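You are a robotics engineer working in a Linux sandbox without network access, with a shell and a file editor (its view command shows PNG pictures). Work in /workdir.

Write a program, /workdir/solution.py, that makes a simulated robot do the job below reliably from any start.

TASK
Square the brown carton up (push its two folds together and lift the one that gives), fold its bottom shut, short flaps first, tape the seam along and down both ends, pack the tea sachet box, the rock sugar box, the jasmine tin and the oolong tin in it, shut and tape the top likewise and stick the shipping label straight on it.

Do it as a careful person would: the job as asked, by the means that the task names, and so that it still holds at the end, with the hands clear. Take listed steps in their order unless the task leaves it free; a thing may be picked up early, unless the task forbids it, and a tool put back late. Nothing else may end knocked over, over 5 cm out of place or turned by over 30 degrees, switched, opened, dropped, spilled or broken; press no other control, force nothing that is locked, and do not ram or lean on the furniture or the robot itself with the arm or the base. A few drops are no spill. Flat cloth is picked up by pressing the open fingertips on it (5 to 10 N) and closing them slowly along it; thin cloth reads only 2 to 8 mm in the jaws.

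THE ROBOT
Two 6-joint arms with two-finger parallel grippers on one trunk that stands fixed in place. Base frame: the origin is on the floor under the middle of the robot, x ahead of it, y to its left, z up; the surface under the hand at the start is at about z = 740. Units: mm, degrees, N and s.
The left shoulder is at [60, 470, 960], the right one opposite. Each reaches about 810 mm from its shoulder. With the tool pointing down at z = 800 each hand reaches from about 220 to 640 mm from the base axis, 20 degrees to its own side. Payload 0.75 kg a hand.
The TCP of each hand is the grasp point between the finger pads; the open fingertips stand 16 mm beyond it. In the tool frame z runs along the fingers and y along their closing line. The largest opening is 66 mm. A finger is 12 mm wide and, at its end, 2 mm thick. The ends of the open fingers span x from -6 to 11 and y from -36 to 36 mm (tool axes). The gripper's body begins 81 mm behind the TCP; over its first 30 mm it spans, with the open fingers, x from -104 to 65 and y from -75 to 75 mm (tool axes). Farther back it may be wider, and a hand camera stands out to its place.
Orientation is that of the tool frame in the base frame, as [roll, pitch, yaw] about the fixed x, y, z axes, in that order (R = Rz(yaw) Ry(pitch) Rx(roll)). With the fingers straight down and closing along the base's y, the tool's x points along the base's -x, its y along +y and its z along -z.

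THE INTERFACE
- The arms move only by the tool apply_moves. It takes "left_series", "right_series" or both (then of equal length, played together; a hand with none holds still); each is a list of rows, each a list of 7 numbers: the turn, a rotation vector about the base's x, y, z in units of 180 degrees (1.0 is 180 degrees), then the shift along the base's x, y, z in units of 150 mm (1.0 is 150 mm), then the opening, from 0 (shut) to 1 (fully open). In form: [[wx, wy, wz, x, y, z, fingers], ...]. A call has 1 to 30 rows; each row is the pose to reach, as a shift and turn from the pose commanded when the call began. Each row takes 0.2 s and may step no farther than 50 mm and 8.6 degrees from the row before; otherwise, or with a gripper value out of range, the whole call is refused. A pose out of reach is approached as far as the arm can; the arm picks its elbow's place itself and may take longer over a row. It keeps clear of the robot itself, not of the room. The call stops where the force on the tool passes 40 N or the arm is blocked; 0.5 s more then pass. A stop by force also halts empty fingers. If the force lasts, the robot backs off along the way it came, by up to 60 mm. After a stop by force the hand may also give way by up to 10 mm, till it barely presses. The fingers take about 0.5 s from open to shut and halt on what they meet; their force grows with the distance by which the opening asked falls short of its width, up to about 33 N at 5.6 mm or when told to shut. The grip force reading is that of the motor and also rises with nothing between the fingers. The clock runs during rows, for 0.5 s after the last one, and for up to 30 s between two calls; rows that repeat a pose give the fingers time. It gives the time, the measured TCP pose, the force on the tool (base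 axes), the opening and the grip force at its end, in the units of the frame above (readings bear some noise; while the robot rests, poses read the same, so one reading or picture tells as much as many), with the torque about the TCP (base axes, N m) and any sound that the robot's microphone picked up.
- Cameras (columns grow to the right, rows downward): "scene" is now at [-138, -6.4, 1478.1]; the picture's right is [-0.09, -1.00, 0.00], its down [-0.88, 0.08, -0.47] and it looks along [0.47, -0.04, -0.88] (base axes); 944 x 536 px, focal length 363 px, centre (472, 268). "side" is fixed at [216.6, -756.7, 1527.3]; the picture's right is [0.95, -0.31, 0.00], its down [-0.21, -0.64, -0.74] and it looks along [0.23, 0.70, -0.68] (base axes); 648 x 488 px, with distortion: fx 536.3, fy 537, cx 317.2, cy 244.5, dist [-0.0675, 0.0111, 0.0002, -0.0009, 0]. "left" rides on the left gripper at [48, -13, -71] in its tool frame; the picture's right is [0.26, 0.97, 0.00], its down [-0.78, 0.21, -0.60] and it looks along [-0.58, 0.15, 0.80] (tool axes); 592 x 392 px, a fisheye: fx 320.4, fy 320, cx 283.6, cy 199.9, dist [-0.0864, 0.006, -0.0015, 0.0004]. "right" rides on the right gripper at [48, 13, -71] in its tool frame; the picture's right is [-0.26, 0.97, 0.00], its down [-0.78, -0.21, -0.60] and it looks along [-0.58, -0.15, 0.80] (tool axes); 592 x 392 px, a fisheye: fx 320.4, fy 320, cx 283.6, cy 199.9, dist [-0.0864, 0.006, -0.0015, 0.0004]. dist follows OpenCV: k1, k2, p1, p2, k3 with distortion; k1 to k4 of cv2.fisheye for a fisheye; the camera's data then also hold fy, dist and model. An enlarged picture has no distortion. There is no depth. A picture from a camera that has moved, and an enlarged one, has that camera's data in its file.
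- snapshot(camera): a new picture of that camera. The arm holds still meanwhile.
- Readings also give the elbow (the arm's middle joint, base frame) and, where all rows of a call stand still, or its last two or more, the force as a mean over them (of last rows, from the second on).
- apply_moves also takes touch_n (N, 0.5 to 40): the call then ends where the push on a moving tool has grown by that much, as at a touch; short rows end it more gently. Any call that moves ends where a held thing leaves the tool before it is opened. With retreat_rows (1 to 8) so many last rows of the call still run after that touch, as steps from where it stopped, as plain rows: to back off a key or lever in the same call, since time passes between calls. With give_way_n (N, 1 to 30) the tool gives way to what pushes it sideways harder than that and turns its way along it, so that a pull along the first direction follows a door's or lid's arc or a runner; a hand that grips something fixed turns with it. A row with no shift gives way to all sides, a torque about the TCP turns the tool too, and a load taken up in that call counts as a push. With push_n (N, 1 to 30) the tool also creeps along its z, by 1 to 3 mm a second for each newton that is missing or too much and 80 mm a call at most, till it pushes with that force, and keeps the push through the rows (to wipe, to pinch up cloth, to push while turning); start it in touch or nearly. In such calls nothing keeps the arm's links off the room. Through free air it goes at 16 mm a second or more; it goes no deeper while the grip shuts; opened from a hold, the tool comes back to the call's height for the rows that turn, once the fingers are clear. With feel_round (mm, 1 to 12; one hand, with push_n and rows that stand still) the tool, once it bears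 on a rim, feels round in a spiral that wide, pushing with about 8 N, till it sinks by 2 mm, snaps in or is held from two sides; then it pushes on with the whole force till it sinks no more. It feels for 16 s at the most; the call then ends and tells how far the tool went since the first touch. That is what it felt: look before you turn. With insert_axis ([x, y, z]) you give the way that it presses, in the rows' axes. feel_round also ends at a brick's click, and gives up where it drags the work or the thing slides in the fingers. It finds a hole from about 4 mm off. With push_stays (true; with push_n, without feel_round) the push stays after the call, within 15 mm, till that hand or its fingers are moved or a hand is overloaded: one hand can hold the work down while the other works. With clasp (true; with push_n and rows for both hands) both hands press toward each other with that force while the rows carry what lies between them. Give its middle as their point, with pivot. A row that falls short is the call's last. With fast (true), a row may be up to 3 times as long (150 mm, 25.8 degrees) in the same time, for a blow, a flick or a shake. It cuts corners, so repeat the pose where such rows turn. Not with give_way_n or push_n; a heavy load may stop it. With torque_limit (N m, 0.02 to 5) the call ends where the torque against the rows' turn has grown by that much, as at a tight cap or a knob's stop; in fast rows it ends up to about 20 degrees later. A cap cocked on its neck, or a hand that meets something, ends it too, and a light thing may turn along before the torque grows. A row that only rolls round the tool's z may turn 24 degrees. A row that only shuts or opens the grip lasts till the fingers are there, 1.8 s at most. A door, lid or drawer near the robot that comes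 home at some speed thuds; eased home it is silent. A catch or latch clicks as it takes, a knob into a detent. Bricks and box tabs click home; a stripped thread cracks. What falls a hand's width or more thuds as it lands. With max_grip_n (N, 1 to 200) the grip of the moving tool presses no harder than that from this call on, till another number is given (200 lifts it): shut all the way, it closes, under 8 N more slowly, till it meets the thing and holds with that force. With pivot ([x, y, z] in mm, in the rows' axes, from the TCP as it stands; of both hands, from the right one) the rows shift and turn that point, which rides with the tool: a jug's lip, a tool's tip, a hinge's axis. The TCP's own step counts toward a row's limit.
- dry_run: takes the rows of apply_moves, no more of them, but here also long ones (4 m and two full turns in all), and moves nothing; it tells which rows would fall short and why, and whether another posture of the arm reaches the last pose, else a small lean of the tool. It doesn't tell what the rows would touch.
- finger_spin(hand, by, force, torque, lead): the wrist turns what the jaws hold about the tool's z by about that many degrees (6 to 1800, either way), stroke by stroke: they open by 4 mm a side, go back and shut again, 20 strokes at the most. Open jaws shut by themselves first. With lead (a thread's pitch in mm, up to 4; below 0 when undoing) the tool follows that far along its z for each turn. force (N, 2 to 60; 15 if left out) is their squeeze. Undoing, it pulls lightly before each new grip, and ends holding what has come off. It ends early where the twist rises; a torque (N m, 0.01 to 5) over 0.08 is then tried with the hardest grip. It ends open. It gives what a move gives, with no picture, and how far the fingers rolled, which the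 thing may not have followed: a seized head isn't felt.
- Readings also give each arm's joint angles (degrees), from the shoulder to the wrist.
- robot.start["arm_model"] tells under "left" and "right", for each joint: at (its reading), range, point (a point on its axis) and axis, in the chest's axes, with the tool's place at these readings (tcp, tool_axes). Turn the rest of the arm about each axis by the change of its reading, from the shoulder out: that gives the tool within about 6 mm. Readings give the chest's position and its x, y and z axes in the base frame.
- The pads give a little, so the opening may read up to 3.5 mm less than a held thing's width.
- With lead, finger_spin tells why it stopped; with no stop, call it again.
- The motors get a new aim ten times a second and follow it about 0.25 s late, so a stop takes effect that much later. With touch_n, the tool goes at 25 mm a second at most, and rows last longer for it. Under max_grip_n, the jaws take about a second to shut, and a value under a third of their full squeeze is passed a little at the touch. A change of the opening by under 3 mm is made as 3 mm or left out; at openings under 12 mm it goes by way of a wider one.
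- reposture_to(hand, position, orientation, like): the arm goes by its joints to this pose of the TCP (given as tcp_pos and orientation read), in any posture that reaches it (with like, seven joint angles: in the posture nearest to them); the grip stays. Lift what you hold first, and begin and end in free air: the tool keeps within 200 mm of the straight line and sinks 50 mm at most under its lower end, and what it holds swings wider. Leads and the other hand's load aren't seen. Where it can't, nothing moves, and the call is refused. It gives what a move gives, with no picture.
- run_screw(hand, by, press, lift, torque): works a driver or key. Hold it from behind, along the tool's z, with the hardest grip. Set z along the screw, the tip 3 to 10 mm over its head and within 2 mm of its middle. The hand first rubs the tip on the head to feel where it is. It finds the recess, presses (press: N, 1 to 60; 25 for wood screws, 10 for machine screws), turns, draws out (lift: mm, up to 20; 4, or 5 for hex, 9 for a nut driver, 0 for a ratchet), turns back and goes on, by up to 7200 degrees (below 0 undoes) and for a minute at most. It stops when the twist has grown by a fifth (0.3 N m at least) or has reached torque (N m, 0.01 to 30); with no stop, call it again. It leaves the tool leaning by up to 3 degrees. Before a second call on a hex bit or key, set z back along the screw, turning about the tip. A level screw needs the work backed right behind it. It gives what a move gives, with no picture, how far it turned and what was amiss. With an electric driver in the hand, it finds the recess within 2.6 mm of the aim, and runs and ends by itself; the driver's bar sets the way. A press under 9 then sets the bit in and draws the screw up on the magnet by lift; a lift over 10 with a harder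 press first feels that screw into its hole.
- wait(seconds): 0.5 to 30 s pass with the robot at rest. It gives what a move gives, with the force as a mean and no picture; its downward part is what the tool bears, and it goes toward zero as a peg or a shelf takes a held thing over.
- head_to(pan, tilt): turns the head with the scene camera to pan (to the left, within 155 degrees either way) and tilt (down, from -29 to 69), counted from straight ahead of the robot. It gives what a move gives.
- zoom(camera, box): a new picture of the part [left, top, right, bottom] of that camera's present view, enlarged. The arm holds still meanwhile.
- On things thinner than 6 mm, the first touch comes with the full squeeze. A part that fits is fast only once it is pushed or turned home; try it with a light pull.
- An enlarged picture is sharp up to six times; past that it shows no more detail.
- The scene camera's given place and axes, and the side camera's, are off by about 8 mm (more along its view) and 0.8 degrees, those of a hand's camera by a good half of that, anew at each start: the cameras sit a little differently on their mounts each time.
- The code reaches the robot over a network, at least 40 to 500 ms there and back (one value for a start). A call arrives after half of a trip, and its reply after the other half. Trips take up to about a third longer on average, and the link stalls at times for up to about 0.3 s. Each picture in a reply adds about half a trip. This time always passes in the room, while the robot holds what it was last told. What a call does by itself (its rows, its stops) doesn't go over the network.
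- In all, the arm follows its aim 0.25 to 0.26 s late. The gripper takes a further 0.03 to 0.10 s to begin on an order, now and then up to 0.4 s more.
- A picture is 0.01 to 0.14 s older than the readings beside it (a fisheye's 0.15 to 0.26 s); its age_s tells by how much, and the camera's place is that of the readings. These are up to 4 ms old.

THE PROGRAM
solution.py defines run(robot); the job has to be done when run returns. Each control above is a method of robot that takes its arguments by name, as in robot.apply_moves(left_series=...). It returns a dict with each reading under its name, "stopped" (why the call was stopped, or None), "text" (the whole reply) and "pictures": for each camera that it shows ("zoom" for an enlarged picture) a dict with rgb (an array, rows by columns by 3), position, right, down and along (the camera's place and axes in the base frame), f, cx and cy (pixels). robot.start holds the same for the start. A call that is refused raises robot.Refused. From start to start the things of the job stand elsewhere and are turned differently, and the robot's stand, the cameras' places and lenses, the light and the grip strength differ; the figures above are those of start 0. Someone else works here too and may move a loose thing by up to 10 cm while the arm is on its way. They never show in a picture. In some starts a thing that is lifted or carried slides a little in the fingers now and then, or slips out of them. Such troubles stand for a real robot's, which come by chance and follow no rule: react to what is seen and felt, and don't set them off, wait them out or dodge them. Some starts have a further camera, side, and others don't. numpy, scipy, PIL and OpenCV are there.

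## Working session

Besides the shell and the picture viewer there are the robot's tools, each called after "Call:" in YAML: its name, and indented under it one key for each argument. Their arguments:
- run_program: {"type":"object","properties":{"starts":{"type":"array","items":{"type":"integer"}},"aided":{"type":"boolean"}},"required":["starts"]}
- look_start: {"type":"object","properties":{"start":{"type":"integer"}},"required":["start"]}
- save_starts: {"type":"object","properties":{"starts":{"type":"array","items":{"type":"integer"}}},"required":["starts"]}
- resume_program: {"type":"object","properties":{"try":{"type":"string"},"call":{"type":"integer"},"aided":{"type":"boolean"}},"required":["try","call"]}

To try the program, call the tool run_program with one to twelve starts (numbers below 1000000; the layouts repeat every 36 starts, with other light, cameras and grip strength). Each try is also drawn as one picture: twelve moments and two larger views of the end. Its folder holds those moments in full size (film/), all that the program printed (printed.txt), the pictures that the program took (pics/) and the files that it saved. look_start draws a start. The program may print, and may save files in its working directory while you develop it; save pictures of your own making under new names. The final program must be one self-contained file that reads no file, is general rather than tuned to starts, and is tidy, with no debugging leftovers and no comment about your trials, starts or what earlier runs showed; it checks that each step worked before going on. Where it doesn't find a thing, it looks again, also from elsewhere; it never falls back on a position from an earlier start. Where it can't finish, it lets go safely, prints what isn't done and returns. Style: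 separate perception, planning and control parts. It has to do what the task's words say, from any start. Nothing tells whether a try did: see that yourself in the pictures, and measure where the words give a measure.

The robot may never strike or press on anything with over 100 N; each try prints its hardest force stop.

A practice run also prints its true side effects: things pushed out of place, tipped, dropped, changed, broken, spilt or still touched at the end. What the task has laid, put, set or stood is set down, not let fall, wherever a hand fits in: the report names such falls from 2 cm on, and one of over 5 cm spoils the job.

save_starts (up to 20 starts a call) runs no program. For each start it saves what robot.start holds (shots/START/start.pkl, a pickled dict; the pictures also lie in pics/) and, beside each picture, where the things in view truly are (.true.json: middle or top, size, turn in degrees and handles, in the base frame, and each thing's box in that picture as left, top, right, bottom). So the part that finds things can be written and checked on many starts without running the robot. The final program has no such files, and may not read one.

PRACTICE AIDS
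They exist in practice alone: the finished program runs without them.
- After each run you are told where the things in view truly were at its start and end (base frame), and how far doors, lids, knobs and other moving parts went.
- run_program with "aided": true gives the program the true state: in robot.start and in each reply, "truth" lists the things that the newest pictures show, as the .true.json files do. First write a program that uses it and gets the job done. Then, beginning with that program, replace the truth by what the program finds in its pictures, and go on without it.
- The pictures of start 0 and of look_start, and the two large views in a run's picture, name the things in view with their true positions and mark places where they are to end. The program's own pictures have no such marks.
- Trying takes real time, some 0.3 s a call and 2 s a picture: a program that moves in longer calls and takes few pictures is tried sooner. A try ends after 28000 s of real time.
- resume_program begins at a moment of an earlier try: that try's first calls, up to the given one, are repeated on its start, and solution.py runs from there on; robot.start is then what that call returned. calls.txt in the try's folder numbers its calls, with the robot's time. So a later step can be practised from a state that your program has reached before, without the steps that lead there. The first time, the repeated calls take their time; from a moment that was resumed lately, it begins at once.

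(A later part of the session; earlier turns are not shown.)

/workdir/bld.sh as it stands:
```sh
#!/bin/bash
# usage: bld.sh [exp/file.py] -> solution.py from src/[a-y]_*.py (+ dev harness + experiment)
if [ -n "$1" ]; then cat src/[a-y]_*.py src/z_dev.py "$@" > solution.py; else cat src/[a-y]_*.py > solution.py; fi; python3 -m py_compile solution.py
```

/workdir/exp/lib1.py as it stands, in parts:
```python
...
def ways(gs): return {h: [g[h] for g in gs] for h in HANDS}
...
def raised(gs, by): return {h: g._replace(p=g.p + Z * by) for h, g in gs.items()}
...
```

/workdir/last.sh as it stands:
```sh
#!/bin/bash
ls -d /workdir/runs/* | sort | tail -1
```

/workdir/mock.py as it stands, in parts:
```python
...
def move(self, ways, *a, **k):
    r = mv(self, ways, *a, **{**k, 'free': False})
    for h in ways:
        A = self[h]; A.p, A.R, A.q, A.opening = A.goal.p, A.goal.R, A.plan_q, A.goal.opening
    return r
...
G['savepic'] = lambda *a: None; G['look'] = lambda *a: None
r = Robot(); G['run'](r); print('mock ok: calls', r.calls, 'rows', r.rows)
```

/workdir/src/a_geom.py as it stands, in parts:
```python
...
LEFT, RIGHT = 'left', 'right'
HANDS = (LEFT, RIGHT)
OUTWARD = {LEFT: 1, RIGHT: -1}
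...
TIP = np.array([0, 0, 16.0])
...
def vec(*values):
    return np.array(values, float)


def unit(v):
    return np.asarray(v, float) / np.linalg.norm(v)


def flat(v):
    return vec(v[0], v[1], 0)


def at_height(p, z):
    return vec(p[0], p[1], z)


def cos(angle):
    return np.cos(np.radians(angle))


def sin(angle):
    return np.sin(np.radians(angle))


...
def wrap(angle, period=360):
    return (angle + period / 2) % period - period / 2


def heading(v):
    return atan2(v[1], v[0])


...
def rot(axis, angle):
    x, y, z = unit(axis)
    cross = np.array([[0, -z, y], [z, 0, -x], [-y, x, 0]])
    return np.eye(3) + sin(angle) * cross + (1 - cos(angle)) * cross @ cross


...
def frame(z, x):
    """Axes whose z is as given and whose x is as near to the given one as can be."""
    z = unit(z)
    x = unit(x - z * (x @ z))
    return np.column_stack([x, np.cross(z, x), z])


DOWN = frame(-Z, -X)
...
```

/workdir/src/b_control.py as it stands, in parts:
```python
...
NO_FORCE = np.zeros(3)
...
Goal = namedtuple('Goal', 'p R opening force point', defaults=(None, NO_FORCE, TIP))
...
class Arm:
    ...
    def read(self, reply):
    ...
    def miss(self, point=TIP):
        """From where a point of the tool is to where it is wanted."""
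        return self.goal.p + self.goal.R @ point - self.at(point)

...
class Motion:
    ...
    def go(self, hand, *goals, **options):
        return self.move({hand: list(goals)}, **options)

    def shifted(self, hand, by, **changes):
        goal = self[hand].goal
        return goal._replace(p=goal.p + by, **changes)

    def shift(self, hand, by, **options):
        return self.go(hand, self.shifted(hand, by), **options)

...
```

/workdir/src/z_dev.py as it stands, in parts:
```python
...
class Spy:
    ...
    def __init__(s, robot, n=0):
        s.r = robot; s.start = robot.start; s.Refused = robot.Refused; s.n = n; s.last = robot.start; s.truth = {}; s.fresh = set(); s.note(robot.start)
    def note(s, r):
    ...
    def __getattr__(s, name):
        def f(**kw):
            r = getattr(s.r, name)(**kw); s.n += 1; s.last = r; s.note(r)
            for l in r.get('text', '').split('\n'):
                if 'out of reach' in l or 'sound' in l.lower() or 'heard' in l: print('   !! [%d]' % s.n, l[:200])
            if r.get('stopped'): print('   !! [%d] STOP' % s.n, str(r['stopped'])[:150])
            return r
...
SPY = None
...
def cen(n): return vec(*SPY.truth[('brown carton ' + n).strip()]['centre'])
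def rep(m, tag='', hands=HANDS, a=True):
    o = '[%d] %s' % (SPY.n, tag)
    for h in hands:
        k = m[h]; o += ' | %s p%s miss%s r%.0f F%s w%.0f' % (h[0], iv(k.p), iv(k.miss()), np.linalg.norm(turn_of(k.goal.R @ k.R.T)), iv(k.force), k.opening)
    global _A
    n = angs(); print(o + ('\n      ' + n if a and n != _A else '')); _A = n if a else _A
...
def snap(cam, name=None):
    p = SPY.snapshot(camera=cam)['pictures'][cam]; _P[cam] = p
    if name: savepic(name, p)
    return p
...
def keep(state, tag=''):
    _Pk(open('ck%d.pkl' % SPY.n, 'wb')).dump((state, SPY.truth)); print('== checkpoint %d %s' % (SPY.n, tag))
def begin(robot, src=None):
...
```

```bash
cd /workdir
python3 - <<'EOF'
s = open('src/z_dev.py').read()
s = s.replace("""                if 'out of reach' in l or 'sound' in l.lower() or 'heard' in l: print('   !! [%d]' % s.n, l[:200])""",
"""                if l.strip() and not l.startswith(('time_s', 'left_', 'right_', 'chest', 'head pan', 'stopped in', 'truth')) and name in ('apply_moves', 'wait') and l[:40] not in s.seen: print('   !! [%d]' % s.n, l[:230]); s.seen.add(l[:40] if 'reach' not in l and 'ound' not in l else '')""")
s = s.replace("s.fresh = set(); s.note", "s.fresh = set(); s.seen = set(); s.note")
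open('src/z_dev.py', 'w').write(s)
EOF
cat >> exp/lib1.py <<'EOF'
def standing():
    """centre (at the table), long axis toward the left hand, cross axis toward the far side"""
    l, r = cen('left wall'), cen('right wall'); t = unit(flat(l - r)); t = t if t[1] > 0 else -t
    return at_height((l + r) / 2, 0), t, np.cross(t, Z)
def push_goal(tip, inward, tilt=20, opening=30, point=TIP, force=NO_FORCE):
    R = frame(inward * sin(tilt) - Z * cos(tilt), inward)
    return Goal(tip - R @ point, R, opening, force, point)
EOF
cat > exp/f5.py <<'EOF'
def run(robot):
    m = begin(robot, (45, 97)); snap('scene')
    c, t, n = standing(); H = 912.5
    print({k: v for k, v in SPY.truth['brown carton left bottom flap'].items() if k != 'box'}); print({k: v for k, v in SPY.truth['brown carton back bottom flap'].items() if k != 'box'})
    def G(i, z): return {h: push_goal(c + t * OUTWARD[h] * (110 - i) + Z * (H + z), -t * OUTWARD[h]) for h in HANDS}
    m.move(ways([G(-40, 110), G(-25, 50)])); rep(m, 'pre')
    for i, z in ((0, 50), (15, 45), (30, 35), (30, 15), (26, 2)):
        m.move(ways([G(i, z)]), step=8, free=False); rep(m, '%d %d' % (i, z))
    m.move(ways([G(30, 70)]), step=12); rep(m, 'up')
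    for z in (-8, -14, -20, -26):
        m.move(ways([G(40, 50), G(24, 5), G(22, z)]), step=8, free=False); rep(m, '%d' % z)
        m.move(ways([G(26, 20), G(30, 60)]), step=12); rep(m, 'up', ())
    snap('side', 'a0'); keep(m)
EOF
./bld.sh exp/lib1.py exp/f5.py && python3 mock.py 31 2>&1 | tail -3
```

```text
{'name': 'brown carton back bottom flap', 'centre': [375.0, 5.0, 955.0], 'handles': [[375.0, -30.0, 985.0]], 'moves': 'turns', 'axis': [-0.01, -1.0, 0.0], 'pivot': [375.0, 5.0, 917.0], 'now': -0.5, 'shut_open': [90.0, 0.0]}
== checkpoint 114 
mock ok: calls 17 rows 116
```

Call:
resume_program:
  try: "045_start31"
  call: 97
  aided: true

```text
start 31: the program ran to its end; ended at 170 s after 17 calls; force stops 0; side effects: none; picture: runs/046_start31/film.png
truly, at the start (base frame, mm): brown carton middle [386.0, -51.0, 742.0], turned -97.0 degrees; tea sachet box middle [402.0, 186.0, 761.0], turned 145.0 degrees; brown carton inside top [342.0, -46.0, 818.0], turned -97.0 degrees; rock sugar box middle [474.0, 331.0, 758.0], turned 97.0 degrees; jasmine tin middle [388.0, 337.0, 761.0], turned 116.0 degrees; oolong tin middle [539.0, 159.0, 761.0], turned 124.0 degrees; shipping label middle [653.0, -323.0, 815.0], turned -103.0 degrees; brown carton back bottom flap middle [280.0, -189.0, 751.0], turned to 0.0 degrees (shut 90.0, open 0.0); brown carton back wall middle [368.0, -200.0, 751.0], turned to 178.0 degrees (shut 90.0, open 0.0); brown carton front bottom flap middle [298.0, -40.0, 742.0], turned to 0.0 degrees (shut 90.0, open 0.0); brown carton left bottom flap middle [306.0, -6.0, 748.0], turned to 0.0 degrees (shut 90.0, open 0.0); brown carton left wall middle [390.0, -16.0, 748.0], turned to 2.0 degrees (shut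 90.0, open 0.0); brown carton back top flap middle [456.0, -211.0, 751.0], turned to 0.0 degrees (shut 90.0, open 0.0); brown carton front top flap middle [474.0, -62.0, 742.0], turned to 0.0 degrees (shut 90.0, open 0.0); brown carton left top flap middle [475.0, -26.0, 748.0], turned to 0.0 degrees (shut 90.0, open 0.0); red tape gun middle [429.0, -392.0, 769.0], turned -9.0 degrees
truly, at the end (base frame, mm): brown carton middle [220.0, 18.0, 866.0], turned -90.0 degrees; tea sachet box middle [402.0, 186.0, 761.0], turned 145.0 degrees; brown carton inside top [297.0, 18.0, 911.0], turned -90.0 degrees; rock sugar box middle [474.0, 331.0, 758.0], turned 97.0 degrees; jasmine tin middle [388.0, 337.0, 761.0], turned 116.0 degrees; oolong tin middle [539.0, 159.0, 761.0], turned 124.0 degrees; shipping label middle [653.0, -323.0, 815.0], turned -103.0 degrees; brown carton left bottom flap middle [295.0, 94.0, 930.0], turned to 64.0 degrees (shut 90.0, open 0.0); brown carton right bottom flap middle [298.0, -61.0, 930.0], turned to 63.7 degrees (shut 90.0, open 0.0); brown carton back bottom flap middle [374.0, 15.0, 955.0], turned to -1.5 degrees (shut 90.0, open 0.0); brown carton left wall middle [296.0, 128.0, 866.0], turned to 88.3 degrees (shut 90.0, open 0.0); brown carton front bottom flap middle [219.0, 18.0, 955.0], turned to -1.4 degrees (shut 90.0, open 0.0); brown carton right wall middle [298.0, -96.0, 866.0], turned to 88.3 degrees (shut 90.0, open 0.0); brown carton back wall middle [373.0, 15.0, 866.0], turned to 91.7 degrees (shut 90.0, open 0.0); brown carton left top flap middle [296.0, 128.0, 781.0], turned to 0.0 degrees (shut 90.0, open 0.0); brown carton right top flap middle [297.0, -96.0, 781.0], turned to 0.2 degrees (shut 90.0,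 open 0.0)
truly, parts that move: brown carton back bottom flap turns from 90 (shut) to 0 (open) degrees: 0 at the start, -1.5 to 0 on the way, -1.5 at the end; brown carton back wall turns from 90 (shut) to 0 (open) degrees: 178 at the start, 87.4 to 178 on the way, 91.7 at the end; brown carton front bottom flap turns from 90 (shut) to 0 (open) degrees: 0 at the start, -1.6 to 1.1 on the way, -1.4 at the end; brown carton left bottom flap turns from 90 (shut) to 0 (open) degrees: 0 at the start, 0 to 114.2 on the way, 64 at the end; brown carton left wall turns from 90 (shut) to 0 (open) degrees: 2 at the start, 2 to 92.6 on the way, 88.3 at the end; brown carton back top flap turns from 90 (shut) to 0 (open) degrees: 0 at the start, 0 to 0 on the way, 0 at the end; brown carton front top flap turns from 90 (shut) to 0 (open) degrees: 0 at the start, 0 to 0.1 on the way, 0.1 at the end; brown carton left top flap turns from 90 (shut) to 0 (open) degrees: 0 at the start, 0 to 0 on the way, 0 at the end
```

```bash
cd /workdir && cat $(./last.sh)/log.txt
```

```text
{'name': 'brown carton left bottom flap', 'centre': [299.0, 120.0, 951.0], 'handles': [[323.0, 118.0, 981.0]], 'moves': 'turns', 'axis': [1.0, -0.04, 0.0], 'pivot': [299.0, 120.0, 913.0], 'now': 1.3, 'shut_open': [90.0, 0.0]}
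{'name': 'brown carton back bottom flap', 'centre': [375.0, 5.0, 955.0], 'handles': [[375.0, -30.0, 985.0]], 'moves': 'turns', 'axis': [-0.01, -1.0, 0.0], 'pivot': [375.0, 5.0, 917.0], 'now': -0.5, 'shut_open': [90.0, 0.0]}
   !! [99] left joints allow a turn about the tool's z of: [300.0, -40.0]
   !! [99] right joints allow a turn about the tool's z of: [40.0, -300.0]
[99] pre | l p(298,149,978) miss(1,-0,-0) r0 F(2,-1,2) w31 | r p(296,-133,979) miss(1,1,-2) r0 F(0,0,2) w31
      BBF:-0 BW:92 FBF:1 LBF:1 LTF:0 LW:88 RBF:-1 RTF:0 RW:88 (221,12,866) y-90 t90
[100] 0 50 | l p(302,126,977) miss(-4,-2,1) r0 F(-1,7,-1) w31 | r p(298,-110,977) miss(-1,3,1) r1 F(-3,-6,-0) w31
      BBF:-0 BW:92 FBF:1 LBF:8 LTF:0 LW:88 RBF:9 RTF:0 RW:88 (222,16,866) y-89 t90
[101] 15 45 | l p(303,112,973) miss(-4,-4,-1) r0 F(-2,9,3) w31 | r p(301,-94,972) miss(-4,3,0) r1 F(-1,-7,0) w31
      BBF:-0 BW:92 FBF:1 LBF:26 LTF:0 LW:88 RBF:26 RTF:0 RW:88 (223,17,867) y-89 t90
[102] 30 35 | l p(302,97,964) miss(-4,-3,-1) r0 F(-2,7,2) w31 | r p(301,-80,962) miss(-4,3,1) r1 F(-2,-7,1) w31
      BBF:-0 BW:93 FBF:1 LBF:48 LTF:0 LW:87 RBF:46 RTF:0 RW:87 (222,17,866) y-89 t90
[103] 30 15 | l p(300,91,950) miss(-2,3,-7) r1 F(1,-1,8) w31 | r p(299,-74,948) miss(-1,-3,-6) r1 F(1,2,7) w31
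      BBF:-0 BW:93 FBF:-0 LBF:67 LTF:0 LW:87 RBF:63 RTF:0 RW:87 (220,17,866) y-90 t90
[104] 26 2 | l p(300,91,942) miss(-2,7,-12) r2 F(0,-4,14) w31 | r p(298,-75,938) miss(-1,-7,-9) r2 F(0,3,13) w31
      BBF:-1 BW:93 FBF:-1 LBF:78 LTF:0 LW:87 RBF:76 RTF:0 RW:87 (220,17,866) y-90 t90
[105] up | l p(300,94,997) miss(-2,-0,1) r0 F(1,-0,-1) w31 | r p(298,-77,996) miss(-1,-0,1) r0 F(0,1,-2) w31
      BBF:-1 BW:94 FBF:-1 LBF:38 LTF:0 LW:86 RBF:37 RTF:0 RW:86 (221,17,866) y-89 t90
[106] -8 | l p(299,95,930) miss(-0,8,-11) r2 F(2,-7,8) w32 | r p(296,-79,930) miss(1,-7,-10) r2 F(-0,6,8) w31
      BBF:-2 BW:93 FBF:-2 LBF:104 LTF:0 LW:87 RBF:92 RTF:0 RW:87 (220,16,866) y-90 t90
[107] up
      BBF:-2 BW:93 FBF:-2 LBF:54 LTF:0 LW:87 RBF:46 RTF:0 RW:87 (221,19,866) y-90 t90
[108] -14 | l p(301,98,926) miss(-2,5,-12) r2 F(-1,-1,16) w31 | r p(298,-80,923) miss(-1,-6,-9) r1 F(2,5,8) w31
      BBF:-1 BW:92 FBF:-2 LBF:114 LTF:0 LW:88 RBF:108 RTF:0 RW:88 (221,18,866) y-90 t90
[109] up
      BBF:-1 BW:93 FBF:-2 LBF:58 LTF:0 LW:87 RBF:54 RTF:0 RW:87 (221,19,866) y-90 t90
[110] -20 | l p(304,96,925) miss(-6,7,-18) r3 F(-1,1,22) w32 | r p(299,-81,915) miss(-2,-5,-7) r1 F(1,2,9) w31
      BBF:-1 BW:92 FBF:-2 LBF:114 LTF:0 LW:88 RBF:124 RTF:0 RW:88 (224,17,866) y-90 t90
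[111] up
      BBF:-1 BW:92 FBF:-1 LBF:62 LTF:0 LW:88 RBF:64 RTF:0 RW:88 (220,18,866) y-90 t90
[112] -26 | l p(307,96,924) miss(-9,7,-23) r4 F(-1,2,24) w32 | r p(302,-79,922) miss(-5,-6,-21) r3 F(2,-6,30) w31
      BBF:-1 BW:92 FBF:-2 LBF:114 LTF:0 LW:88 RBF:109 RTF:0 RW:88 (225,18,866) y-90 t90
[113] up
      BBF:-2 BW:92 FBF:-1 LBF:64 LTF:0 LW:88 RBF:64 RTF:0 RW:88 (220,18,866) y-90 t90
== checkpoint 114 
```

```bash
cd /workdir
sed -i "s/not l.startswith(('time_s',/not 'joints allow' in l and not l.startswith(('time_s',/" src/z_dev.py
cat >> exp/lib1.py <<'EOF'
def turn_box(m, h, c, t, c2, beta, H):
    t2 = vec(-cos(beta), sin(beta), 0); dy = wrap(heading(t2) - heading(t))
    def G(f, z, o):
        tt = rot(Z, dy * f) @ t; n = np.cross(tt, Z) * OUTWARD[h]
        return Goal(c + (c2 - c) * f + n * 76.5 + Z * (H + 52 + z), frame(-Z, tt * OUTWARD[h]), o)
    m.go(h, G(0, 70, 40)); m.go(h, G(0, 0, 40), step=12); m.go(h, G(0, 0, 12), G(0, 0, 0), G(0, 0, 0), free=False); rep(m, 'pinch', [h])
    m.go(h, *[G(f, 3, 0) for f in np.linspace(0, 1, 8)], G(1, 0, 0), step=12, turn=4, free=False); rep(m, 'turned', [h])
    m.go(h, G(1, 0, 30), G(1, 0, 30), G(1, 60, 30), step=12)
EOF
cat > exp/f6.py <<'EOF'
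def run(robot):
    m = begin(robot, (46, 114)); snap('scene')
    c, t, n = standing(); H = 917
    m.move({h: [m.shifted(h, Z * 50 + Y * OUTWARD[h] * 40)] for h in HANDS}); m.go(LEFT, Goal(vec(330, 300, 1050), DOWN))
    m.go(RIGHT, Goal(vec(240, -100, 1050), DOWN))
    turn_box(m, RIGHT, c, t, vec(355, 0, 0), 35, H); m.shift(RIGHT, -Y * 100); snap('scene'); rep(m, 'free')
    c, t, n = standing(); print(c, t); keep(m)
    def G(th, r=58, tilt=32, off=0): return {h: push_goal(c + n * OUTWARD[h] * (77 - r * sin(th) + off * cos(th)) + Z * (H + r * cos(th) + off * sin(th)), -n * OUTWARD[h], tilt) for h in HANDS}
    m.move(ways([raised(G(0, off=40), 50), G(0, off=25)])); rep(m, 'pre')
    for th in (0, 10, 20, 30, 45, 60, 75, 90, 100):
        m.move(ways([G(th, off=6)]), step=8, free=False); rep(m, '%d' % th)
        if th == 30: snap('side', 'a0')
    snap('side', 'a1'); keep(m)
    m.move(ways([raised(G(40), 20)]), step=10); rep(m, 'up'); snap('scene', 'a2')
EOF
./bld.sh exp/lib1.py exp/f6.py && python3 mock.py 31 -v 2>&1 | tail -8
```

```text
  File "/workdir/mock.py", line 33, in move
    r = mv(self, ways, *a, **{**k, 'free': False})
  File "solution.py", line 284, in move
    plans = {hand: self[hand].plan(goals) for hand, goals in self.cut(ways, step, turn).items()}
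                   ~~~~~~~~~~~~~~~^^^^^^^
  File "solution.py", line 235, in plan
    raise Unreachable(f'the {self.hand} arm cannot reach {np.round(goal.p)}')
<run_path>.Unreachable: the left arm cannot reach [ 397.   94. 1042.]
```

```bash
cd /workdir && echo "MOCK = False" >> src/z_dev.py && sed -i "s/^r = Robot(); /G['MOCK'] = True; r = Robot(); /" mock.py && sed -i "s/    c, t, n = standing(); print(c, t); keep(m)/    c, t, n = standing() if not MOCK else (vec(355, 0, 0), toward(145), toward(55)); print(c, t); keep(m)/" exp/f6.py && ./bld.sh exp/lib1.py exp/f6.py && python3 mock.py 31 -v 2>&1 | tail -8
```

```text
  File "/workdir/mock.py", line 33, in move
    r = mv(self, ways, *a, **{**k, 'free': False})
  File "solution.py", line 284, in move
    plans = {hand: self[hand].plan(goals) for hand, goals in self.cut(ways, step, turn).items()}
                   ~~~~~~~~~~~~~~~^^^^^^^
  File "solution.py", line 235, in plan
    raise Unreachable(f'the {self.hand} arm cannot reach {np.round(goal.p)}')
<run_path>.Unreachable: the right arm cannot reach [ 283. -103. 1039.]
```

```bash
cd /workdir && cat >> exp/lib1.py <<'EOF'
def side_goal(tip, inward, x, tilt=38, opening=6, force=NO_FORCE):
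    R = frame(inward * sin(tilt) - Z * cos(tilt), x)
    return Goal(tip - R @ TIP, R, opening, force, TIP)
EOF
python3 - <<'EOF'
s = open('exp/f6.py').read()
s = s.replace("push_goal(c + n", "side_goal(c + n").replace("-n * OUTWARD[h], tilt)", "-n * OUTWARD[h], t, tilt)").replace("tilt=32", "tilt=38")
s = s.replace("m.shift(RIGHT, -Y * 100); snap", "m.shift(RIGHT, -Y * 100); m.go(RIGHT, Goal(vec(280, -200, 1060), frame(-Z, -X))); snap")
open('exp/f6.py', 'w').write(s)
EOF
./bld.sh exp/lib1.py exp/f6.py && python3 mock.py 31 -v 2>&1 | tail -8
```

```text
  mock 45 ('l', array([40., 34., 65., 38., 80., -1.])) ('r', array([ 59.,   9., 104.,  -5.,  30.,  98.]))
  mock 60 ('l', array([41., 34., 66., 39., 78., -2.])) ('r', array([ 59.,  11., 102.,  -5.,  28.,  98.]))
  mock 75 ('l', array([42., 35., 67., 39., 76., -2.])) ('r', array([ 59.,  14., 102.,  -6.,  27.,  98.]))
  mock 90 ('l', array([42., 36., 68., 39., 74., -3.])) ('r', array([ 59.,  16., 102.,  -6.,  24.,  99.]))
  mock 100 ('l', array([42., 37., 69., 40., 73., -4.])) ('r', array([ 59.,  16., 103.,  -6.,  23.,  99.]))
== checkpoint 139 
  mock up ('l', array([40., 33., 62., 38., 83.,  1.])) ('r', array([ 59.,   8., 101.,  -5.,  33.,  97.]))
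mock ok: calls 27 rows 156
```

Call:
resume_program:
  try: "046_start31"
  call: 114
  aided: true

```text
start 31: the program ran to its end; ended at 225 s after 27 calls; force stops 0; side effects: parcel back bottom is still touched; parcel front bottom is still touched; picture: runs/047_start31/film.png
truly, at the start (base frame, mm): brown carton middle [386.0, -51.0, 742.0], turned -97.0 degrees; tea sachet box middle [402.0, 186.0, 761.0], turned 145.0 degrees; brown carton inside top [342.0, -46.0, 818.0], turned -97.0 degrees; rock sugar box middle [474.0, 331.0, 758.0], turned 97.0 degrees; jasmine tin middle [388.0, 337.0, 761.0], turned 116.0 degrees; oolong tin middle [539.0, 159.0, 761.0], turned 124.0 degrees; shipping label middle [653.0, -323.0, 815.0], turned -103.0 degrees; brown carton back bottom flap middle [280.0, -189.0, 751.0], turned to 0.0 degrees (shut 90.0, open 0.0); brown carton back wall middle [368.0, -200.0, 751.0], turned to 178.0 degrees (shut 90.0, open 0.0); brown carton front bottom flap middle [298.0, -40.0, 742.0], turned to 0.0 degrees (shut 90.0, open 0.0); brown carton left bottom flap middle [306.0, -6.0, 748.0], turned to 0.0 degrees (shut 90.0, open 0.0); brown carton left wall middle [390.0, -16.0, 748.0], turned to 2.0 degrees (shut 90.0, open 0.0); brown carton back top flap middle [456.0, -211.0, 751.0], turned to 0.0 degrees (shut 90.0, open 0.0); brown carton front top flap middle [474.0, -62.0, 742.0], turned to 0.0 degrees (shut 90.0, open 0.0); brown carton left top flap middle [475.0, -26.0, 748.0], turned to 0.0 degrees (shut 90.0, open 0.0); red tape gun middle [429.0, -392.0, 769.0], turned -9.0 degrees
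truly, at the end (base frame, mm): brown carton middle [337.0, -30.0, 900.0], turned -43.0 degrees; tea sachet box middle [406.0, 192.0, 761.0], turned 146.0 degrees; brown carton inside top [392.0, 25.0, 943.0], turned -43.0 degrees; rock sugar box middle [474.0, 331.0, 758.0], turned 97.0 degrees; jasmine tin middle [388.0, 337.0, 761.0], turned 116.0 degrees; oolong tin middle [539.0, 159.0, 761.0], turned 124.0 degrees; shipping label middle [653.0, -323.0, 815.0], turned -103.0 degrees; brown carton front bottom flap middle [346.0, -30.0, 988.0], turned to 6.1 degrees (shut 90.0, open 0.0); brown carton back bottom flap middle [445.0, 77.0, 985.0], turned to 6.1 degrees (shut 90.0, open 0.0); brown carton back wall middle [441.0, 83.0, 897.0], turned to 90.1 degrees (shut 90.0, open 0.0); brown carton left bottom flap middle [337.0, 77.0, 967.0], turned to 64.1 degrees (shut 90.0, open 0.0); brown carton right bottom flap middle [450.0, -28.0, 956.0], turned to 64.3 degrees (shut 90.0, open 0.0); brown carton left wall middle [308.0, 103.0, 907.0], turned to 89.9 degrees (shut 90.0, open 0.0); brown carton right wall middle [471.0, -49.0, 890.0], turned to 89.9 degrees (shut 90.0, open 0.0); brown carton front top flap middle [332.0, -26.0, 811.0], turned to 1.4 degrees (shut 90.0, open 0.0); brown carton back top flap middle [432.0, 83.0, 808.0], turned to 6.6 degrees (shut 90.0, open 0.0)
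truly, parts that move: brown carton back bottom flap turns from 90 (shut) to 0 (open) degrees: 0 at the start, -1.5 to 6.1 on the way, 6.1 at the end; brown carton back wall turns from 90 (shut) to 0 (open) degrees: 178 at the start, 90.1 to 178 on the way, 90.1 at the end; brown carton front bottom flap turns from 90 (shut) to 0 (open) degrees: 0 at the start, -2 to 6.2 on the way, 6.1 at the end; brown carton left bottom flap turns from 90 (shut) to 0 (open) degrees: 0 at the start, 0 to 114.2 on the way, 64.1 at the end; brown carton left wall turns from 90 (shut) to 0 (open) degrees: 2 at the start, 2 to 89.9 on the way, 89.9 at the end; brown carton back top flap turns from 90 (shut) to 0 (open) degrees: 0 at the start, 0 to 17.5 on the way, 6.6 at the end; brown carton front top flap turns from 90 (shut) to 0 (open) degrees: 0 at the start, -3.7 to 4.1 on the way, 1.4 at the end; brown carton left top flap turns from 90 (shut) to 0 (open) degrees: 0 at the start, 0 to 0 on the way, 0 at the end
```

```bash
cd /workdir && cat $(./last.sh)/log.txt
```

```text
[121] pinch | r p(222,14,968) miss(-1,1,1) r0 F(2,7,0) w2
      BBF:-1 BW:92 FBF:-2 FTF:4 LBF:64 LTF:0 LW:88 RBF:64 RW:88 (220,15,867) y-89 t90
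[122] turned | r p(315,-64,971) miss(-4,1,-2) r1 F(1,-0,5) w2
      BBF:-1 BW:93 FBF:-2 FTF:4 LBF:64 LTF:0 LW:87 RBF:64 RW:87 (322,-62,870) y-34 t90
[127] free | l p(330,303,1050) miss(0,-3,-0) r0 F(2,-1,-1) w31 | r p(282,-202,1059) miss(-2,2,1) r0 F(2,3,1) w30
      BBF:-1 BW:93 FBF:-1 FTF:4 LBF:64 LW:87 RBF:64 RTF:0 RW:87 (323,-62,866) y-34 t90
[369.5  -0.5   0. ] [-0.8  0.6  0. ]
== checkpoint 127 
[128] pre | l p(431,92,986) miss(1,-0,2) r0 F(-0,-0,2) w7 | r p(306,-92,989) miss(1,-1,-2) r1 F(0,1,2) w7
      BBF:-1 BTF:0 BW:93 FBF:-1 FTF:4 LBF:64 LW:87 RBF:64 RW:87 (323,-62,866) y-34 t90
[129] 0 | l p(421,76,992) miss(1,0,-4) r1 F(-4,4,-1) w7 | r p(317,-78,988) miss(0,1,0) r0 F(-2,-3,-0) w7
      BBF:-1 BTF:0 BW:93 FBF:-0 FTF:4 LBF:64 LW:87 RBF:64 RW:87 (325,-60,866) y-34 t90
[130] 10 | l p(419,71,992) miss(-4,-3,-5) r1 F(-1,5,1) w6 | r p(323,-71,987) miss(-0,2,0) r0 F(-4,-6,-0) w6
      BBF:5 BTF:0 BW:90 FBF:5 FTF:4 LBF:64 LW:90 RBF:64 RW:90 (327,-58,866) y-37 t90
[131] 20 | l p(423,72,991) miss(-13,-12,-5) r1 F(5,14,10) w6 | r p(328,-65,988) miss(1,4,-1) r1 F(-11,-16,4) w5
      BBF:6 BTF:4 BW:90 FBF:6 FTF:2 LBF:64 LW:90 RBF:64 RW:90 (330,-54,867) y-38 t90
[132] 30 | l p(429,77,991) miss(-25,-25,-8) r3 F(10,23,18) w5 | r p(333,-59,988) miss(1,6,-5) r1 F(-15,-24,9) w5
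      BBF:6 BTF:8 BW:90 FBF:6 FTF:-1 LBF:64 LW:90 RBF:64 RW:90 (334,-49,866) y-38 t90
[134] 45 | l p(442,85,989) miss(-46,-44,-14) r6 F(11,27,19) w5 | r p(342,-48,987) miss(-1,5,-12) r1 F(-14,-26,12) w5
      BBF:6 BTF:16 BW:90 FBF:6 FTF:-4 LBF:64 LW:90 RBF:64 RW:90 (342,-38,866) y-41 t91
   !! [135] stops so far: 1
   !! [135] STOP stopped in row 2 (left hand): the arm was blocked (hand on something outside); the commanded pose is now the measured one
[135] 60 | l p(456,93,989) miss(0,0,0) r0 F(-1,5,5) w7 | r p(346,-39,986) miss(0,0,0) r0 F(-2,-2,1) w6
      BBF:6 BTF:14 BW:90 FBF:6 FTF:1 LBF:64 LW:90 RBF:64 RW:90 (344,-30,872) y-45 t93
   !! [136] stops so far: 2
   !! [136] STOP stopped in row 12 (left hand): the arm was blocked (hand on something outside); the commanded pose is now the measured one
[136] 75 | l p(463,96,989) miss(0,0,0) r0 F(-1,5,5) w7 | r p(346,-31,979) miss(0,0,0) r0 F(-2,-2,0) w6
      BBF:6 BTF:15 BW:90 FBF:6 FTF:1 LBF:64 LW:90 RBF:64 RW:90 (345,-20,870) y-49 t93
   !! [137] stops so far: 3
   !! [137] STOP stopped in row 13 (left hand): the arm was blocked (hand on something outside); the commanded pose is now the measured one
[137] 90 | l p(467,98,989) miss(0,0,0) r0 F(-1,3,0) w6 | r p(347,-27,973) miss(0,0,0) r0 F(-2,-2,2) w6
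      BBF:6 BTF:17 BW:90 FBF:6 FTF:1 LBF:64 LW:90 RBF:64 RW:90 (347,-15,867) y-50 t92
   !! [138] stops so far: 4
   !! [138] STOP stopped in row 13 (left hand): the arm was blocked (hand on something outside); the commanded pose is now the measured one
[138] 100 | l p(472,98,979) miss(0,0,0) r0 F(7,-0,2) w6 | r p(347,-25,965) miss(0,0,0) r0 F(-3,-2,2) w6
      BBF:6 BTF:18 BW:90 FBF:6 FTF:1 LBF:64 LW:90 RBF:64 RW:90 (347,-13,867) y-51 t92
== checkpoint 139 
[140] up | l p(448,86,1014) miss(-53,-45,-19) r7 F(7,18,-3) w5 | r p(338,-42,1004) miss(4,1,-10) r0 F(-11,-11,-3) w5
      BBF:6 BTF:7 BW:90 FBF:6 FTF:1 LBF:64 LW:90 RBF:64 RW:90 (337,-30,900) y-43 t91
```

```bash
cd /workdir
cat >> exp/lib1.py <<'EOF'
def short_goals(c, t, n, H, i, z, F=NO_FORCE, lean=25, out=10, side=28):
    gs = {}
    for h in HANDS:
        o = t * OUTWARD[h]; R = frame(-Z + n * np.tan(np.radians(lean)) - o * np.tan(np.radians(out)), -n)
        R = frame(R[:, 2], np.cross(t, R[:, 2]))
        gs[h] = Goal(c + o * (111 - i) + n * side + Z * (H + z) - R @ TIP, R, 6, o * F[0] + Z * F[2], TIP)
    return gs
EOF
cat > exp/f5.py <<'EOF'
def run(robot):
    m = begin(robot, (45, 97)); snap('scene')
    c, t, n = standing(); H = 913
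    def G(i, z, F=NO_FORCE): return short_goals(c, t, n, H, i, z, F)
    m.move(ways([G(-45, 110), G(-35, 55)])); rep(m, 'pre')
    m.move(ways([G(0, 55), G(25, 50), G(42, 30), G(42, 5)]), step=8, free=False); rep(m, 'shut')
    for i, z in ((40, -15), (36, -30), (34, -42), (30, -52)):
        m.move(ways([G(i, z)]), step=8, free=False); rep(m, '%d %d' % (i, z))
    snap('side', 'a0')
    m.move(ways([G(38, -10), G(40, 40)]), step=12); rep(m, 'up', ())
    SPY.wait(seconds=5); rep(m, 'wait', ())
    for T in (3, 10, 20):
        m.move(ways([G(42, 5), G(36, -30), G(30, -52)]), step=8, free=False); SPY.wait(seconds=T); rep(m, 'held %d' % T)
        m.move(ways([G(38, -10), G(40, 40)]), step=12); rep(m, 'up', ())
        SPY.wait(seconds=10); rep(m, 'wait', ())
    keep(m)
EOF
./bld.sh exp/lib1.py exp/f5.py && python3 mock.py 31 -v 2>&1 | tail -4
```

```text
  mock up ('l', array([ 64.,  11.,  99., -22.,  53.,  72.])) ('r', array([ 65.,  13.,  95., -23.,  55.,  74.]))
  mock wait ('l', array([ 64.,  11.,  99., -22.,  53.,  72.])) ('r', array([ 65.,  13.,  95., -23.,  55.,  74.]))
== checkpoint 119 
mock ok: calls 22 rows 111
```

Call:
resume_program:
  try: "045_start31"
  call: 97
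  aided: true

```text
start 31: the program ran to its end; ended at 241 s after 22 calls; force stops 0; side effects: none; picture: runs/048_start31/film.png
truly, at the start (base frame, mm): brown carton middle [386.0, -51.0, 742.0], turned -97.0 degrees; tea sachet box middle [402.0, 186.0, 761.0], turned 145.0 degrees; brown carton inside top [342.0, -46.0, 818.0], turned -97.0 degrees; rock sugar box middle [474.0, 331.0, 758.0], turned 97.0 degrees; jasmine tin middle [388.0, 337.0, 761.0], turned 116.0 degrees; oolong tin middle [539.0, 159.0, 761.0], turned 124.0 degrees; shipping label middle [653.0, -323.0, 815.0], turned -103.0 degrees; brown carton back bottom flap middle [280.0, -189.0, 751.0], turned to 0.0 degrees (shut 90.0, open 0.0); brown carton back wall middle [368.0, -200.0, 751.0], turned to 178.0 degrees (shut 90.0, open 0.0); brown carton front bottom flap middle [298.0, -40.0, 742.0], turned to 0.0 degrees (shut 90.0, open 0.0); brown carton left bottom flap middle [306.0, -6.0, 748.0], turned to 0.0 degrees (shut 90.0, open 0.0); brown carton left wall middle [390.0, -16.0, 748.0], turned to 2.0 degrees (shut 90.0, open 0.0); brown carton back top flap middle [456.0, -211.0, 751.0], turned to 0.0 degrees (shut 90.0, open 0.0); brown carton front top flap middle [474.0, -62.0, 742.0], turned to 0.0 degrees (shut 90.0, open 0.0); brown carton left top flap middle [475.0, -26.0, 748.0], turned to 0.0 degrees (shut 90.0, open 0.0); red tape gun middle [429.0, -392.0, 769.0], turned -9.0 degrees
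truly, at the end (base frame, mm): brown carton middle [214.0, 24.0, 866.0], turned -91.0 degrees; tea sachet box middle [402.0, 186.0, 761.0], turned 145.0 degrees; brown carton inside top [290.0, 22.0, 911.0], turned -91.0 degrees; rock sugar box middle [474.0, 331.0, 758.0], turned 97.0 degrees; jasmine tin middle [388.0, 337.0, 761.0], turned 116.0 degrees; oolong tin middle [539.0, 159.0, 761.0], turned 124.0 degrees; shipping label middle [653.0, -323.0, 815.0], turned -103.0 degrees; brown carton right bottom flap middle [290.0, -55.0, 919.0], turned to 81.2 degrees (shut 90.0, open 0.0); brown carton left bottom flap middle [290.0, 93.0, 910.0], turned to 94.4 degrees (shut 90.0, open 0.0); brown carton back bottom flap middle [368.0, 14.0, 955.0], turned to -1.1 degrees (shut 90.0, open 0.0); brown carton left wall middle [293.0, 131.0, 866.0], turned to 87.4 degrees (shut 90.0, open 0.0); brown carton right wall middle [288.0, -93.0, 866.0], turned to 87.4 degrees (shut 90.0, open 0.0); brown carton front bottom flap middle [213.0, 24.0, 955.0], turned to -1.3 degrees (shut 90.0, open 0.0); brown carton back wall middle [367.0, 14.0, 866.0], turned to 92.6 degrees (shut 90.0, open 0.0); brown carton left top flap middle [293.0, 131.0, 781.0], turned to 0.0 degrees (shut 90.0, open 0.0); brown carton right top flap middle [288.0, -93.0, 781.0], turned to 0.2 degrees (shut 90.0, open 0.0)
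truly, parts that move: brown carton back bottom flap turns from 90 (shut) to 0 (open) degrees: 0 at the start, -1.2 to 0 on the way, -1.1 at the end; brown carton back wall turns from 90 (shut) to 0 (open) degrees: 178 at the start, 91.9 to 178 on the way, 92.6 at the end; brown carton front bottom flap turns from 90 (shut) to 0 (open) degrees: 0 at the start, -1.5 to 1.1 on the way, -1.3 at the end; brown carton left bottom flap turns from 90 (shut) to 0 (open) degrees: 0 at the start, 0 to 155.7 on the way, 94.4 at the end; brown carton left wall turns from 90 (shut) to 0 (open) degrees: 2 at the start, 2 to 88.1 on the way, 87.4 at the end; brown carton back top flap turns from 90 (shut) to 0 (open) degrees: 0 at the start, -1.1 to 0 on the way, -1.1 at the end; brown carton front top flap turns from 90 (shut) to 0 (open) degrees: 0 at the start, 0 to 0 on the way, 0 at the end; brown carton left top flap turns from 90 (shut) to 0 (open) degrees: 0 at the start, 0 to 0 on the way, 0 at the end
```

```bash
cd /workdir && cat $(./last.sh)/log.txt
```

```text
[99] pre | l p(321,157,982) miss(-0,-0,-0) r1 F(2,-1,3) w6 | r p(317,-140,983) miss(1,-0,-0) r0 F(0,0,2) w5
      BBF:-0 BW:92 FBF:1 LBF:1 LTF:0 LW:88 RBF:-1 RTF:0 RW:88 (221,12,866) y-90 t90
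[100] shut | l p(320,76,940) miss(-0,4,-7) r1 F(1,-2,8) w6 | r p(321,-61,938) miss(-2,-2,-6) r1 F(1,2,6) w5
      BBF:-1 BW:93 FBF:-2 LBF:86 LTF:0 LW:87 RBF:80 RTF:0 RW:87 (222,23,866) y-93 t90
[101] 40 -15 | l p(320,80,917) miss(-0,2,-5) r1 F(-2,0,7) w6 | r p(320,-63,918) miss(-2,-2,-5) r1 F(1,3,5) w5
      BBF:-1 BW:93 FBF:-2 LBF:122 LTF:0 LW:87 RBF:106 RTF:0 RW:87 (221,23,866) y-93 t90
[102] 36 -30 | l p(322,83,902) miss(-2,3,-5) r1 F(-0,-2,6) w6 | r p(320,-68,902) miss(-2,-2,-5) r1 F(1,1,6) w5
      BBF:-1 BW:93 FBF:-2 LBF:142 LTF:0 LW:87 RBF:127 RTF:0 RW:87 (222,23,866) y-93 t90
[103] 34 -42 | l p(322,83,894) miss(-2,5,-9) r1 F(-0,-4,10) w5 | r p(321,-70,893) miss(-3,-2,-8) r1 F(1,2,8) w5
      BBF:-1 BW:92 FBF:-2 LBF:148 LTF:0 LW:88 RBF:137 RTF:0 RW:88 (222,23,866) y-93 t90
[104] 30 -52 | l p(322,82,891) miss(-2,11,-16) r3 F(0,-10,15) w5 | r p(322,-67,891) miss(-4,-8,-16) r2 F(2,6,20) w4
      BBF:-1 BW:92 FBF:-2 LBF:149 LTF:0 LW:88 RBF:136 RTF:0 RW:88 (222,23,866) y-93 t90
[106] up
      BBF:-1 BW:93 FBF:-1 LBF:83 LTF:0 LW:87 RBF:76 RTF:0 RW:87 (219,26,866) y-92 t90
[107] wait
[109] held 3 | l p(322,84,889) miss(-2,9,-14) r2 F(0,-7,13) w5 | r p(322,-65,894) miss(-4,-11,-19) r3 F(0,5,19) w4
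      BBF:-1 BW:92 FBF:-1 LBF:151 LTF:0 LW:88 RBF:135 RTF:0 RW:88 (220,25,866) y-92 t90
[110] up
      BBF:-1 BW:93 FBF:-1 LBF:90 LTF:0 LW:87 RBF:80 RTF:0 RW:87 (218,26,866) y-92 t90
[111] wait
[113] held 10 | l p(321,84,887) miss(-1,9,-12) r2 F(-0,-7,12) w5 | r p(322,-66,895) miss(-4,-10,-20) r3 F(1,7,20) w4
      BBF:-1 BTF:-0 BW:93 LBF:156 LTF:0 LW:87 RBF:135 RTF:0 RW:87 (218,26,866) y-92 t90
[114] up
      BBF:-1 BW:93 FBF:-1 LBF:94 LTF:0 LW:87 RBF:81 RTF:0 RW:87 (216,24,866) y-91 t90
[115] wait
[117] held 20 | l p(322,84,890) miss(-2,9,-15) r2 F(-0,-8,14) w5 | r p(323,-66,893) miss(-4,-10,-18) r3 F(1,8,20) w4
      BBF:-1 BTF:-1 BW:93 LBF:154 LTF:0 LW:87 RBF:135 RTF:0 RW:87 (216,24,866) y-92 t90
[118] up
      BBF:-1 BW:93 FBF:-1 LBF:94 LTF:0 LW:87 RBF:81 RTF:0 RW:87 (214,24,866) y-91 t90
[119] wait
== checkpoint 119 
```

```bash
cd /workdir
python3 - <<'EOF'
s = open('exp/f6.py').read()
s = s.replace("(46, 114)", "(48, 119)").replace("m.shifted(h, Z * 50 + Y * OUTWARD[h] * 40)] for", "m.shifted(h, Z * 70), m.shifted(h, Z * 70 + Y * OUTWARD[h] * 60)] for")
s = s.replace("        if th == 30: snap('side', 'a0')\n", "        if np.linalg.norm(m[LEFT].miss() - m[RIGHT].miss()) > 45: return\n")
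s = s.replace("vec(355, 0, 0), 35, H)", "vec(345, 0, 0), 35, H)")
open('exp/f6.py', 'w').write(s)
EOF
./bld.sh exp/lib1.py exp/f6.py && python3 mock.py 31 2>&1 | tail -2
```

```text
== checkpoint 143 
mock ok: calls 26 rows 143
```

Call:
resume_program:
  try: "048_start31"
  call: 119
  aided: true

```text
start 31: the program ran to its end; ended at 280 s after 20 calls; force stops 0; side effects: parcel back bottom is still touched; parcel front bottom is still touched; picture: runs/049_start31/film.png
truly, at the start (base frame, mm): brown carton middle [386.0, -51.0, 742.0], turned -97.0 degrees; tea sachet box middle [402.0, 186.0, 761.0], turned 145.0 degrees; brown carton inside top [342.0, -46.0, 818.0], turned -97.0 degrees; rock sugar box middle [474.0, 331.0, 758.0], turned 97.0 degrees; jasmine tin middle [388.0, 337.0, 761.0], turned 116.0 degrees; oolong tin middle [539.0, 159.0, 761.0], turned 124.0 degrees; shipping label middle [653.0, -323.0, 815.0], turned -103.0 degrees; brown carton back bottom flap middle [280.0, -189.0, 751.0], turned to 0.0 degrees (shut 90.0, open 0.0); brown carton back wall middle [368.0, -200.0, 751.0], turned to 178.0 degrees (shut 90.0, open 0.0); brown carton front bottom flap middle [298.0, -40.0, 742.0], turned to 0.0 degrees (shut 90.0, open 0.0); brown carton left bottom flap middle [306.0, -6.0, 748.0], turned to 0.0 degrees (shut 90.0, open 0.0); brown carton left wall middle [390.0, -16.0, 748.0], turned to 2.0 degrees (shut 90.0, open 0.0); brown carton back top flap middle [456.0, -211.0, 751.0], turned to 0.0 degrees (shut 90.0, open 0.0); brown carton front top flap middle [474.0, -62.0, 742.0], turned to 0.0 degrees (shut 90.0, open 0.0); brown carton left top flap middle [475.0, -26.0, 748.0], turned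 to 0.0 degrees (shut 90.0, open 0.0); red tape gun middle [429.0, -392.0, 769.0], turned -9.0 degrees
truly, at the end (base frame, mm): brown carton middle [314.0, -49.0, 866.0], turned -38.0 degrees; tea sachet box middle [402.0, 186.0, 761.0], turned 145.0 degrees; rock sugar box middle [474.0, 331.0, 758.0], turned 97.0 degrees; jasmine tin middle [388.0, 337.0, 761.0], turned 116.0 degrees; oolong tin middle [539.0, 159.0, 761.0], turned 124.0 degrees; shipping label middle [653.0, -323.0, 815.0], turned -103.0 degrees; brown carton back bottom flap middle [404.0, 62.0, 954.0], turned to 16.3 degrees (shut 90.0, open 0.0); brown carton front bottom flap middle [328.0, -32.0, 948.0], turned to 36.1 degrees (shut 90.0, open 0.0); brown carton left bottom flap middle [304.0, 55.0, 910.0], turned to 94.3 degrees (shut 90.0, open 0.0); brown carton back wall middle [411.0, 70.0, 866.0], turned to 91.3 degrees (shut 90.0, open 0.0); brown carton right bottom flap middle [421.0, -34.0, 917.0], turned to 83.4 degrees (shut 90.0, open 0.0); brown carton left wall middle [274.0, 79.0, 866.0], turned to 88.7 degrees (shut 90.0, open 0.0); brown carton back top flap middle [409.0, 68.0, 778.0], turned to 3.3 degrees (shut 90.0, open 0.0); brown carton front top flap middle [314.0, -49.0, 778.0], turned to 0.8 degrees (shut 90.0, open 0.0); brown carton left top flap middle [274.0, 79.0, 781.0], turned to 0.0 degrees (shut 90.0, open 0.0); brown carton right top flap middle [451.0, -58.0, 781.0], turned to 0.2 degrees (shut 90.0, open 0.0)
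truly, parts that move: brown carton back bottom flap turns from 90 (shut) to 0 (open) degrees: 0 at the start, -1.2 to 16.3 on the way, 16.3 at the end; brown carton back wall turns from 90 (shut) to 0 (open) degrees: 178 at the start, 90.6 to 178 on the way, 91.3 at the end; brown carton front bottom flap turns from 90 (shut) to 0 (open) degrees: 0 at the start, -1.7 to 36.1 on the way, 36.1 at the end; brown carton left bottom flap turns from 90 (shut) to 0 (open) degrees: 0 at the start, 0 to 155.7 on the way, 94.3 at the end; brown carton left wall turns from 90 (shut) to 0 (open) degrees: 2 at the start, 2 to 89.4 on the way, 88.7 at the end; brown carton back top flap turns from 90 (shut) to 0 (open) degrees: 0 at the start, -1.1 to 3.3 on the way, 3.3 at the end; brown carton front top flap turns from 90 (shut) to 0 (open) degrees: 0 at the start, 0 to 4.2 on the way, 0.8 at the end; brown carton left top flap turns from 90 (shut) to 0 (open) degrees: 0 at the start, 0 to 0 on the way, 0 at the end
```

```bash
cd /workdir && cat $(./last.sh)/log.txt
```

```text
[126] pinch | r p(213,21,968) miss(1,0,1) r0 F(2,6,-0) w2
      BBF:-1 BW:93 FBF:-2 FTF:4 LBF:94 LTF:0 LW:87 RBF:81 RW:87 (211,24,866) y-90 t90
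[127] turned | r p(302,-63,970) miss(-1,-0,-1) r1 F(4,3,6) w2
      BBF:-1 BW:93 FBF:-2 FTF:4 LBF:94 LTF:0 LW:87 RBF:81 RW:87 (307,-58,869) y-34 t89
[132] free | l p(332,301,1051) miss(-3,-1,-1) r0 F(-0,0,0) w6 | r p(281,-201,1060) miss(-1,1,0) r0 F(2,2,0) w30
      BBF:-1 BW:93 FBF:-1 FTF:4 LBF:94 LW:87 RBF:81 RTF:0 RW:87 (308,-58,866) y-34 t90
[353.5   4.    0. ] [-0.8  0.6  0. ]
== checkpoint 132 
[133] pre | l p(414,96,986) miss(3,0,1) r1 F(1,-0,1) w6 | r p(291,-88,989) miss(-1,-0,-1) r0 F(0,1,2) w6
      BBF:-1 BTF:-1 BW:93 FBF:-1 FTF:4 LBF:94 LW:87 RBF:81 RW:87 (308,-58,866) y-34 t90
[134] 0 | l p(407,80,988) miss(-1,1,-0) r0 F(-2,3,-1) w6 | r p(301,-72,988) miss(0,-0,-0) r0 F(-2,-5,-1) w6
      BBF:-1 BTF:0 BW:93 FBF:-0 FTF:4 LBF:94 LW:87 RBF:81 RW:87 (309,-56,867) y-34 t90
[135] 10 | l p(404,75,988) miss(-4,-2,-0) r1 F(-2,5,0) w6 | r p(306,-65,988) miss(1,0,0) r1 F(-4,-6,-1) w5
      BBF:4 BTF:0 BW:92 FBF:6 FTF:4 LBF:94 LW:88 RBF:81 RW:88 (310,-54,866) y-35 t90
[136] 20 | l p(402,70,987) miss(-8,-5,-1) r1 F(2,6,2) w6 | r p(312,-57,986) miss(0,1,-0) r1 F(-4,-9,0) w5
      BBF:9 BTF:0 BW:91 FBF:14 FTF:4 LBF:94 LW:89 RBF:81 RW:89 (311,-54,866) y-36 t90
[137] 30 | l p(398,64,986) miss(-10,-8,-3) r1 F(4,6,5) w6 | r p(318,-49,984) miss(-0,1,-1) r1 F(-5,-8,1) w5
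      BBF:15 BTF:-0 BW:91 FBF:22 FTF:4 LBF:94 LW:89 RBF:82 RW:89 (311,-55,866) y-37 t90
[138] 45 | l p(403,65,982) miss(-22,-20,-7) r2 F(9,19,17) w5 | r p(324,-41,982) miss(2,4,-7) r0 F(-12,-22,9) w4
      BBF:16 BTF:2 BW:91 FBF:28 FTF:2 LBF:94 LW:89 RBF:82 RW:89 (312,-52,866) y-37 t90
[139] 60 | l p(407,66,982) miss(-32,-29,-18) r4 F(7,25,23) w5 | r p(331,-33,977) miss(0,4,-14) r1 F(-13,-24,12) w4
      BBF:16 BTF:3 BW:91 FBF:36 FTF:1 LBF:94 LW:89 RBF:83 RW:89 (314,-49,866) y-38 t90
```

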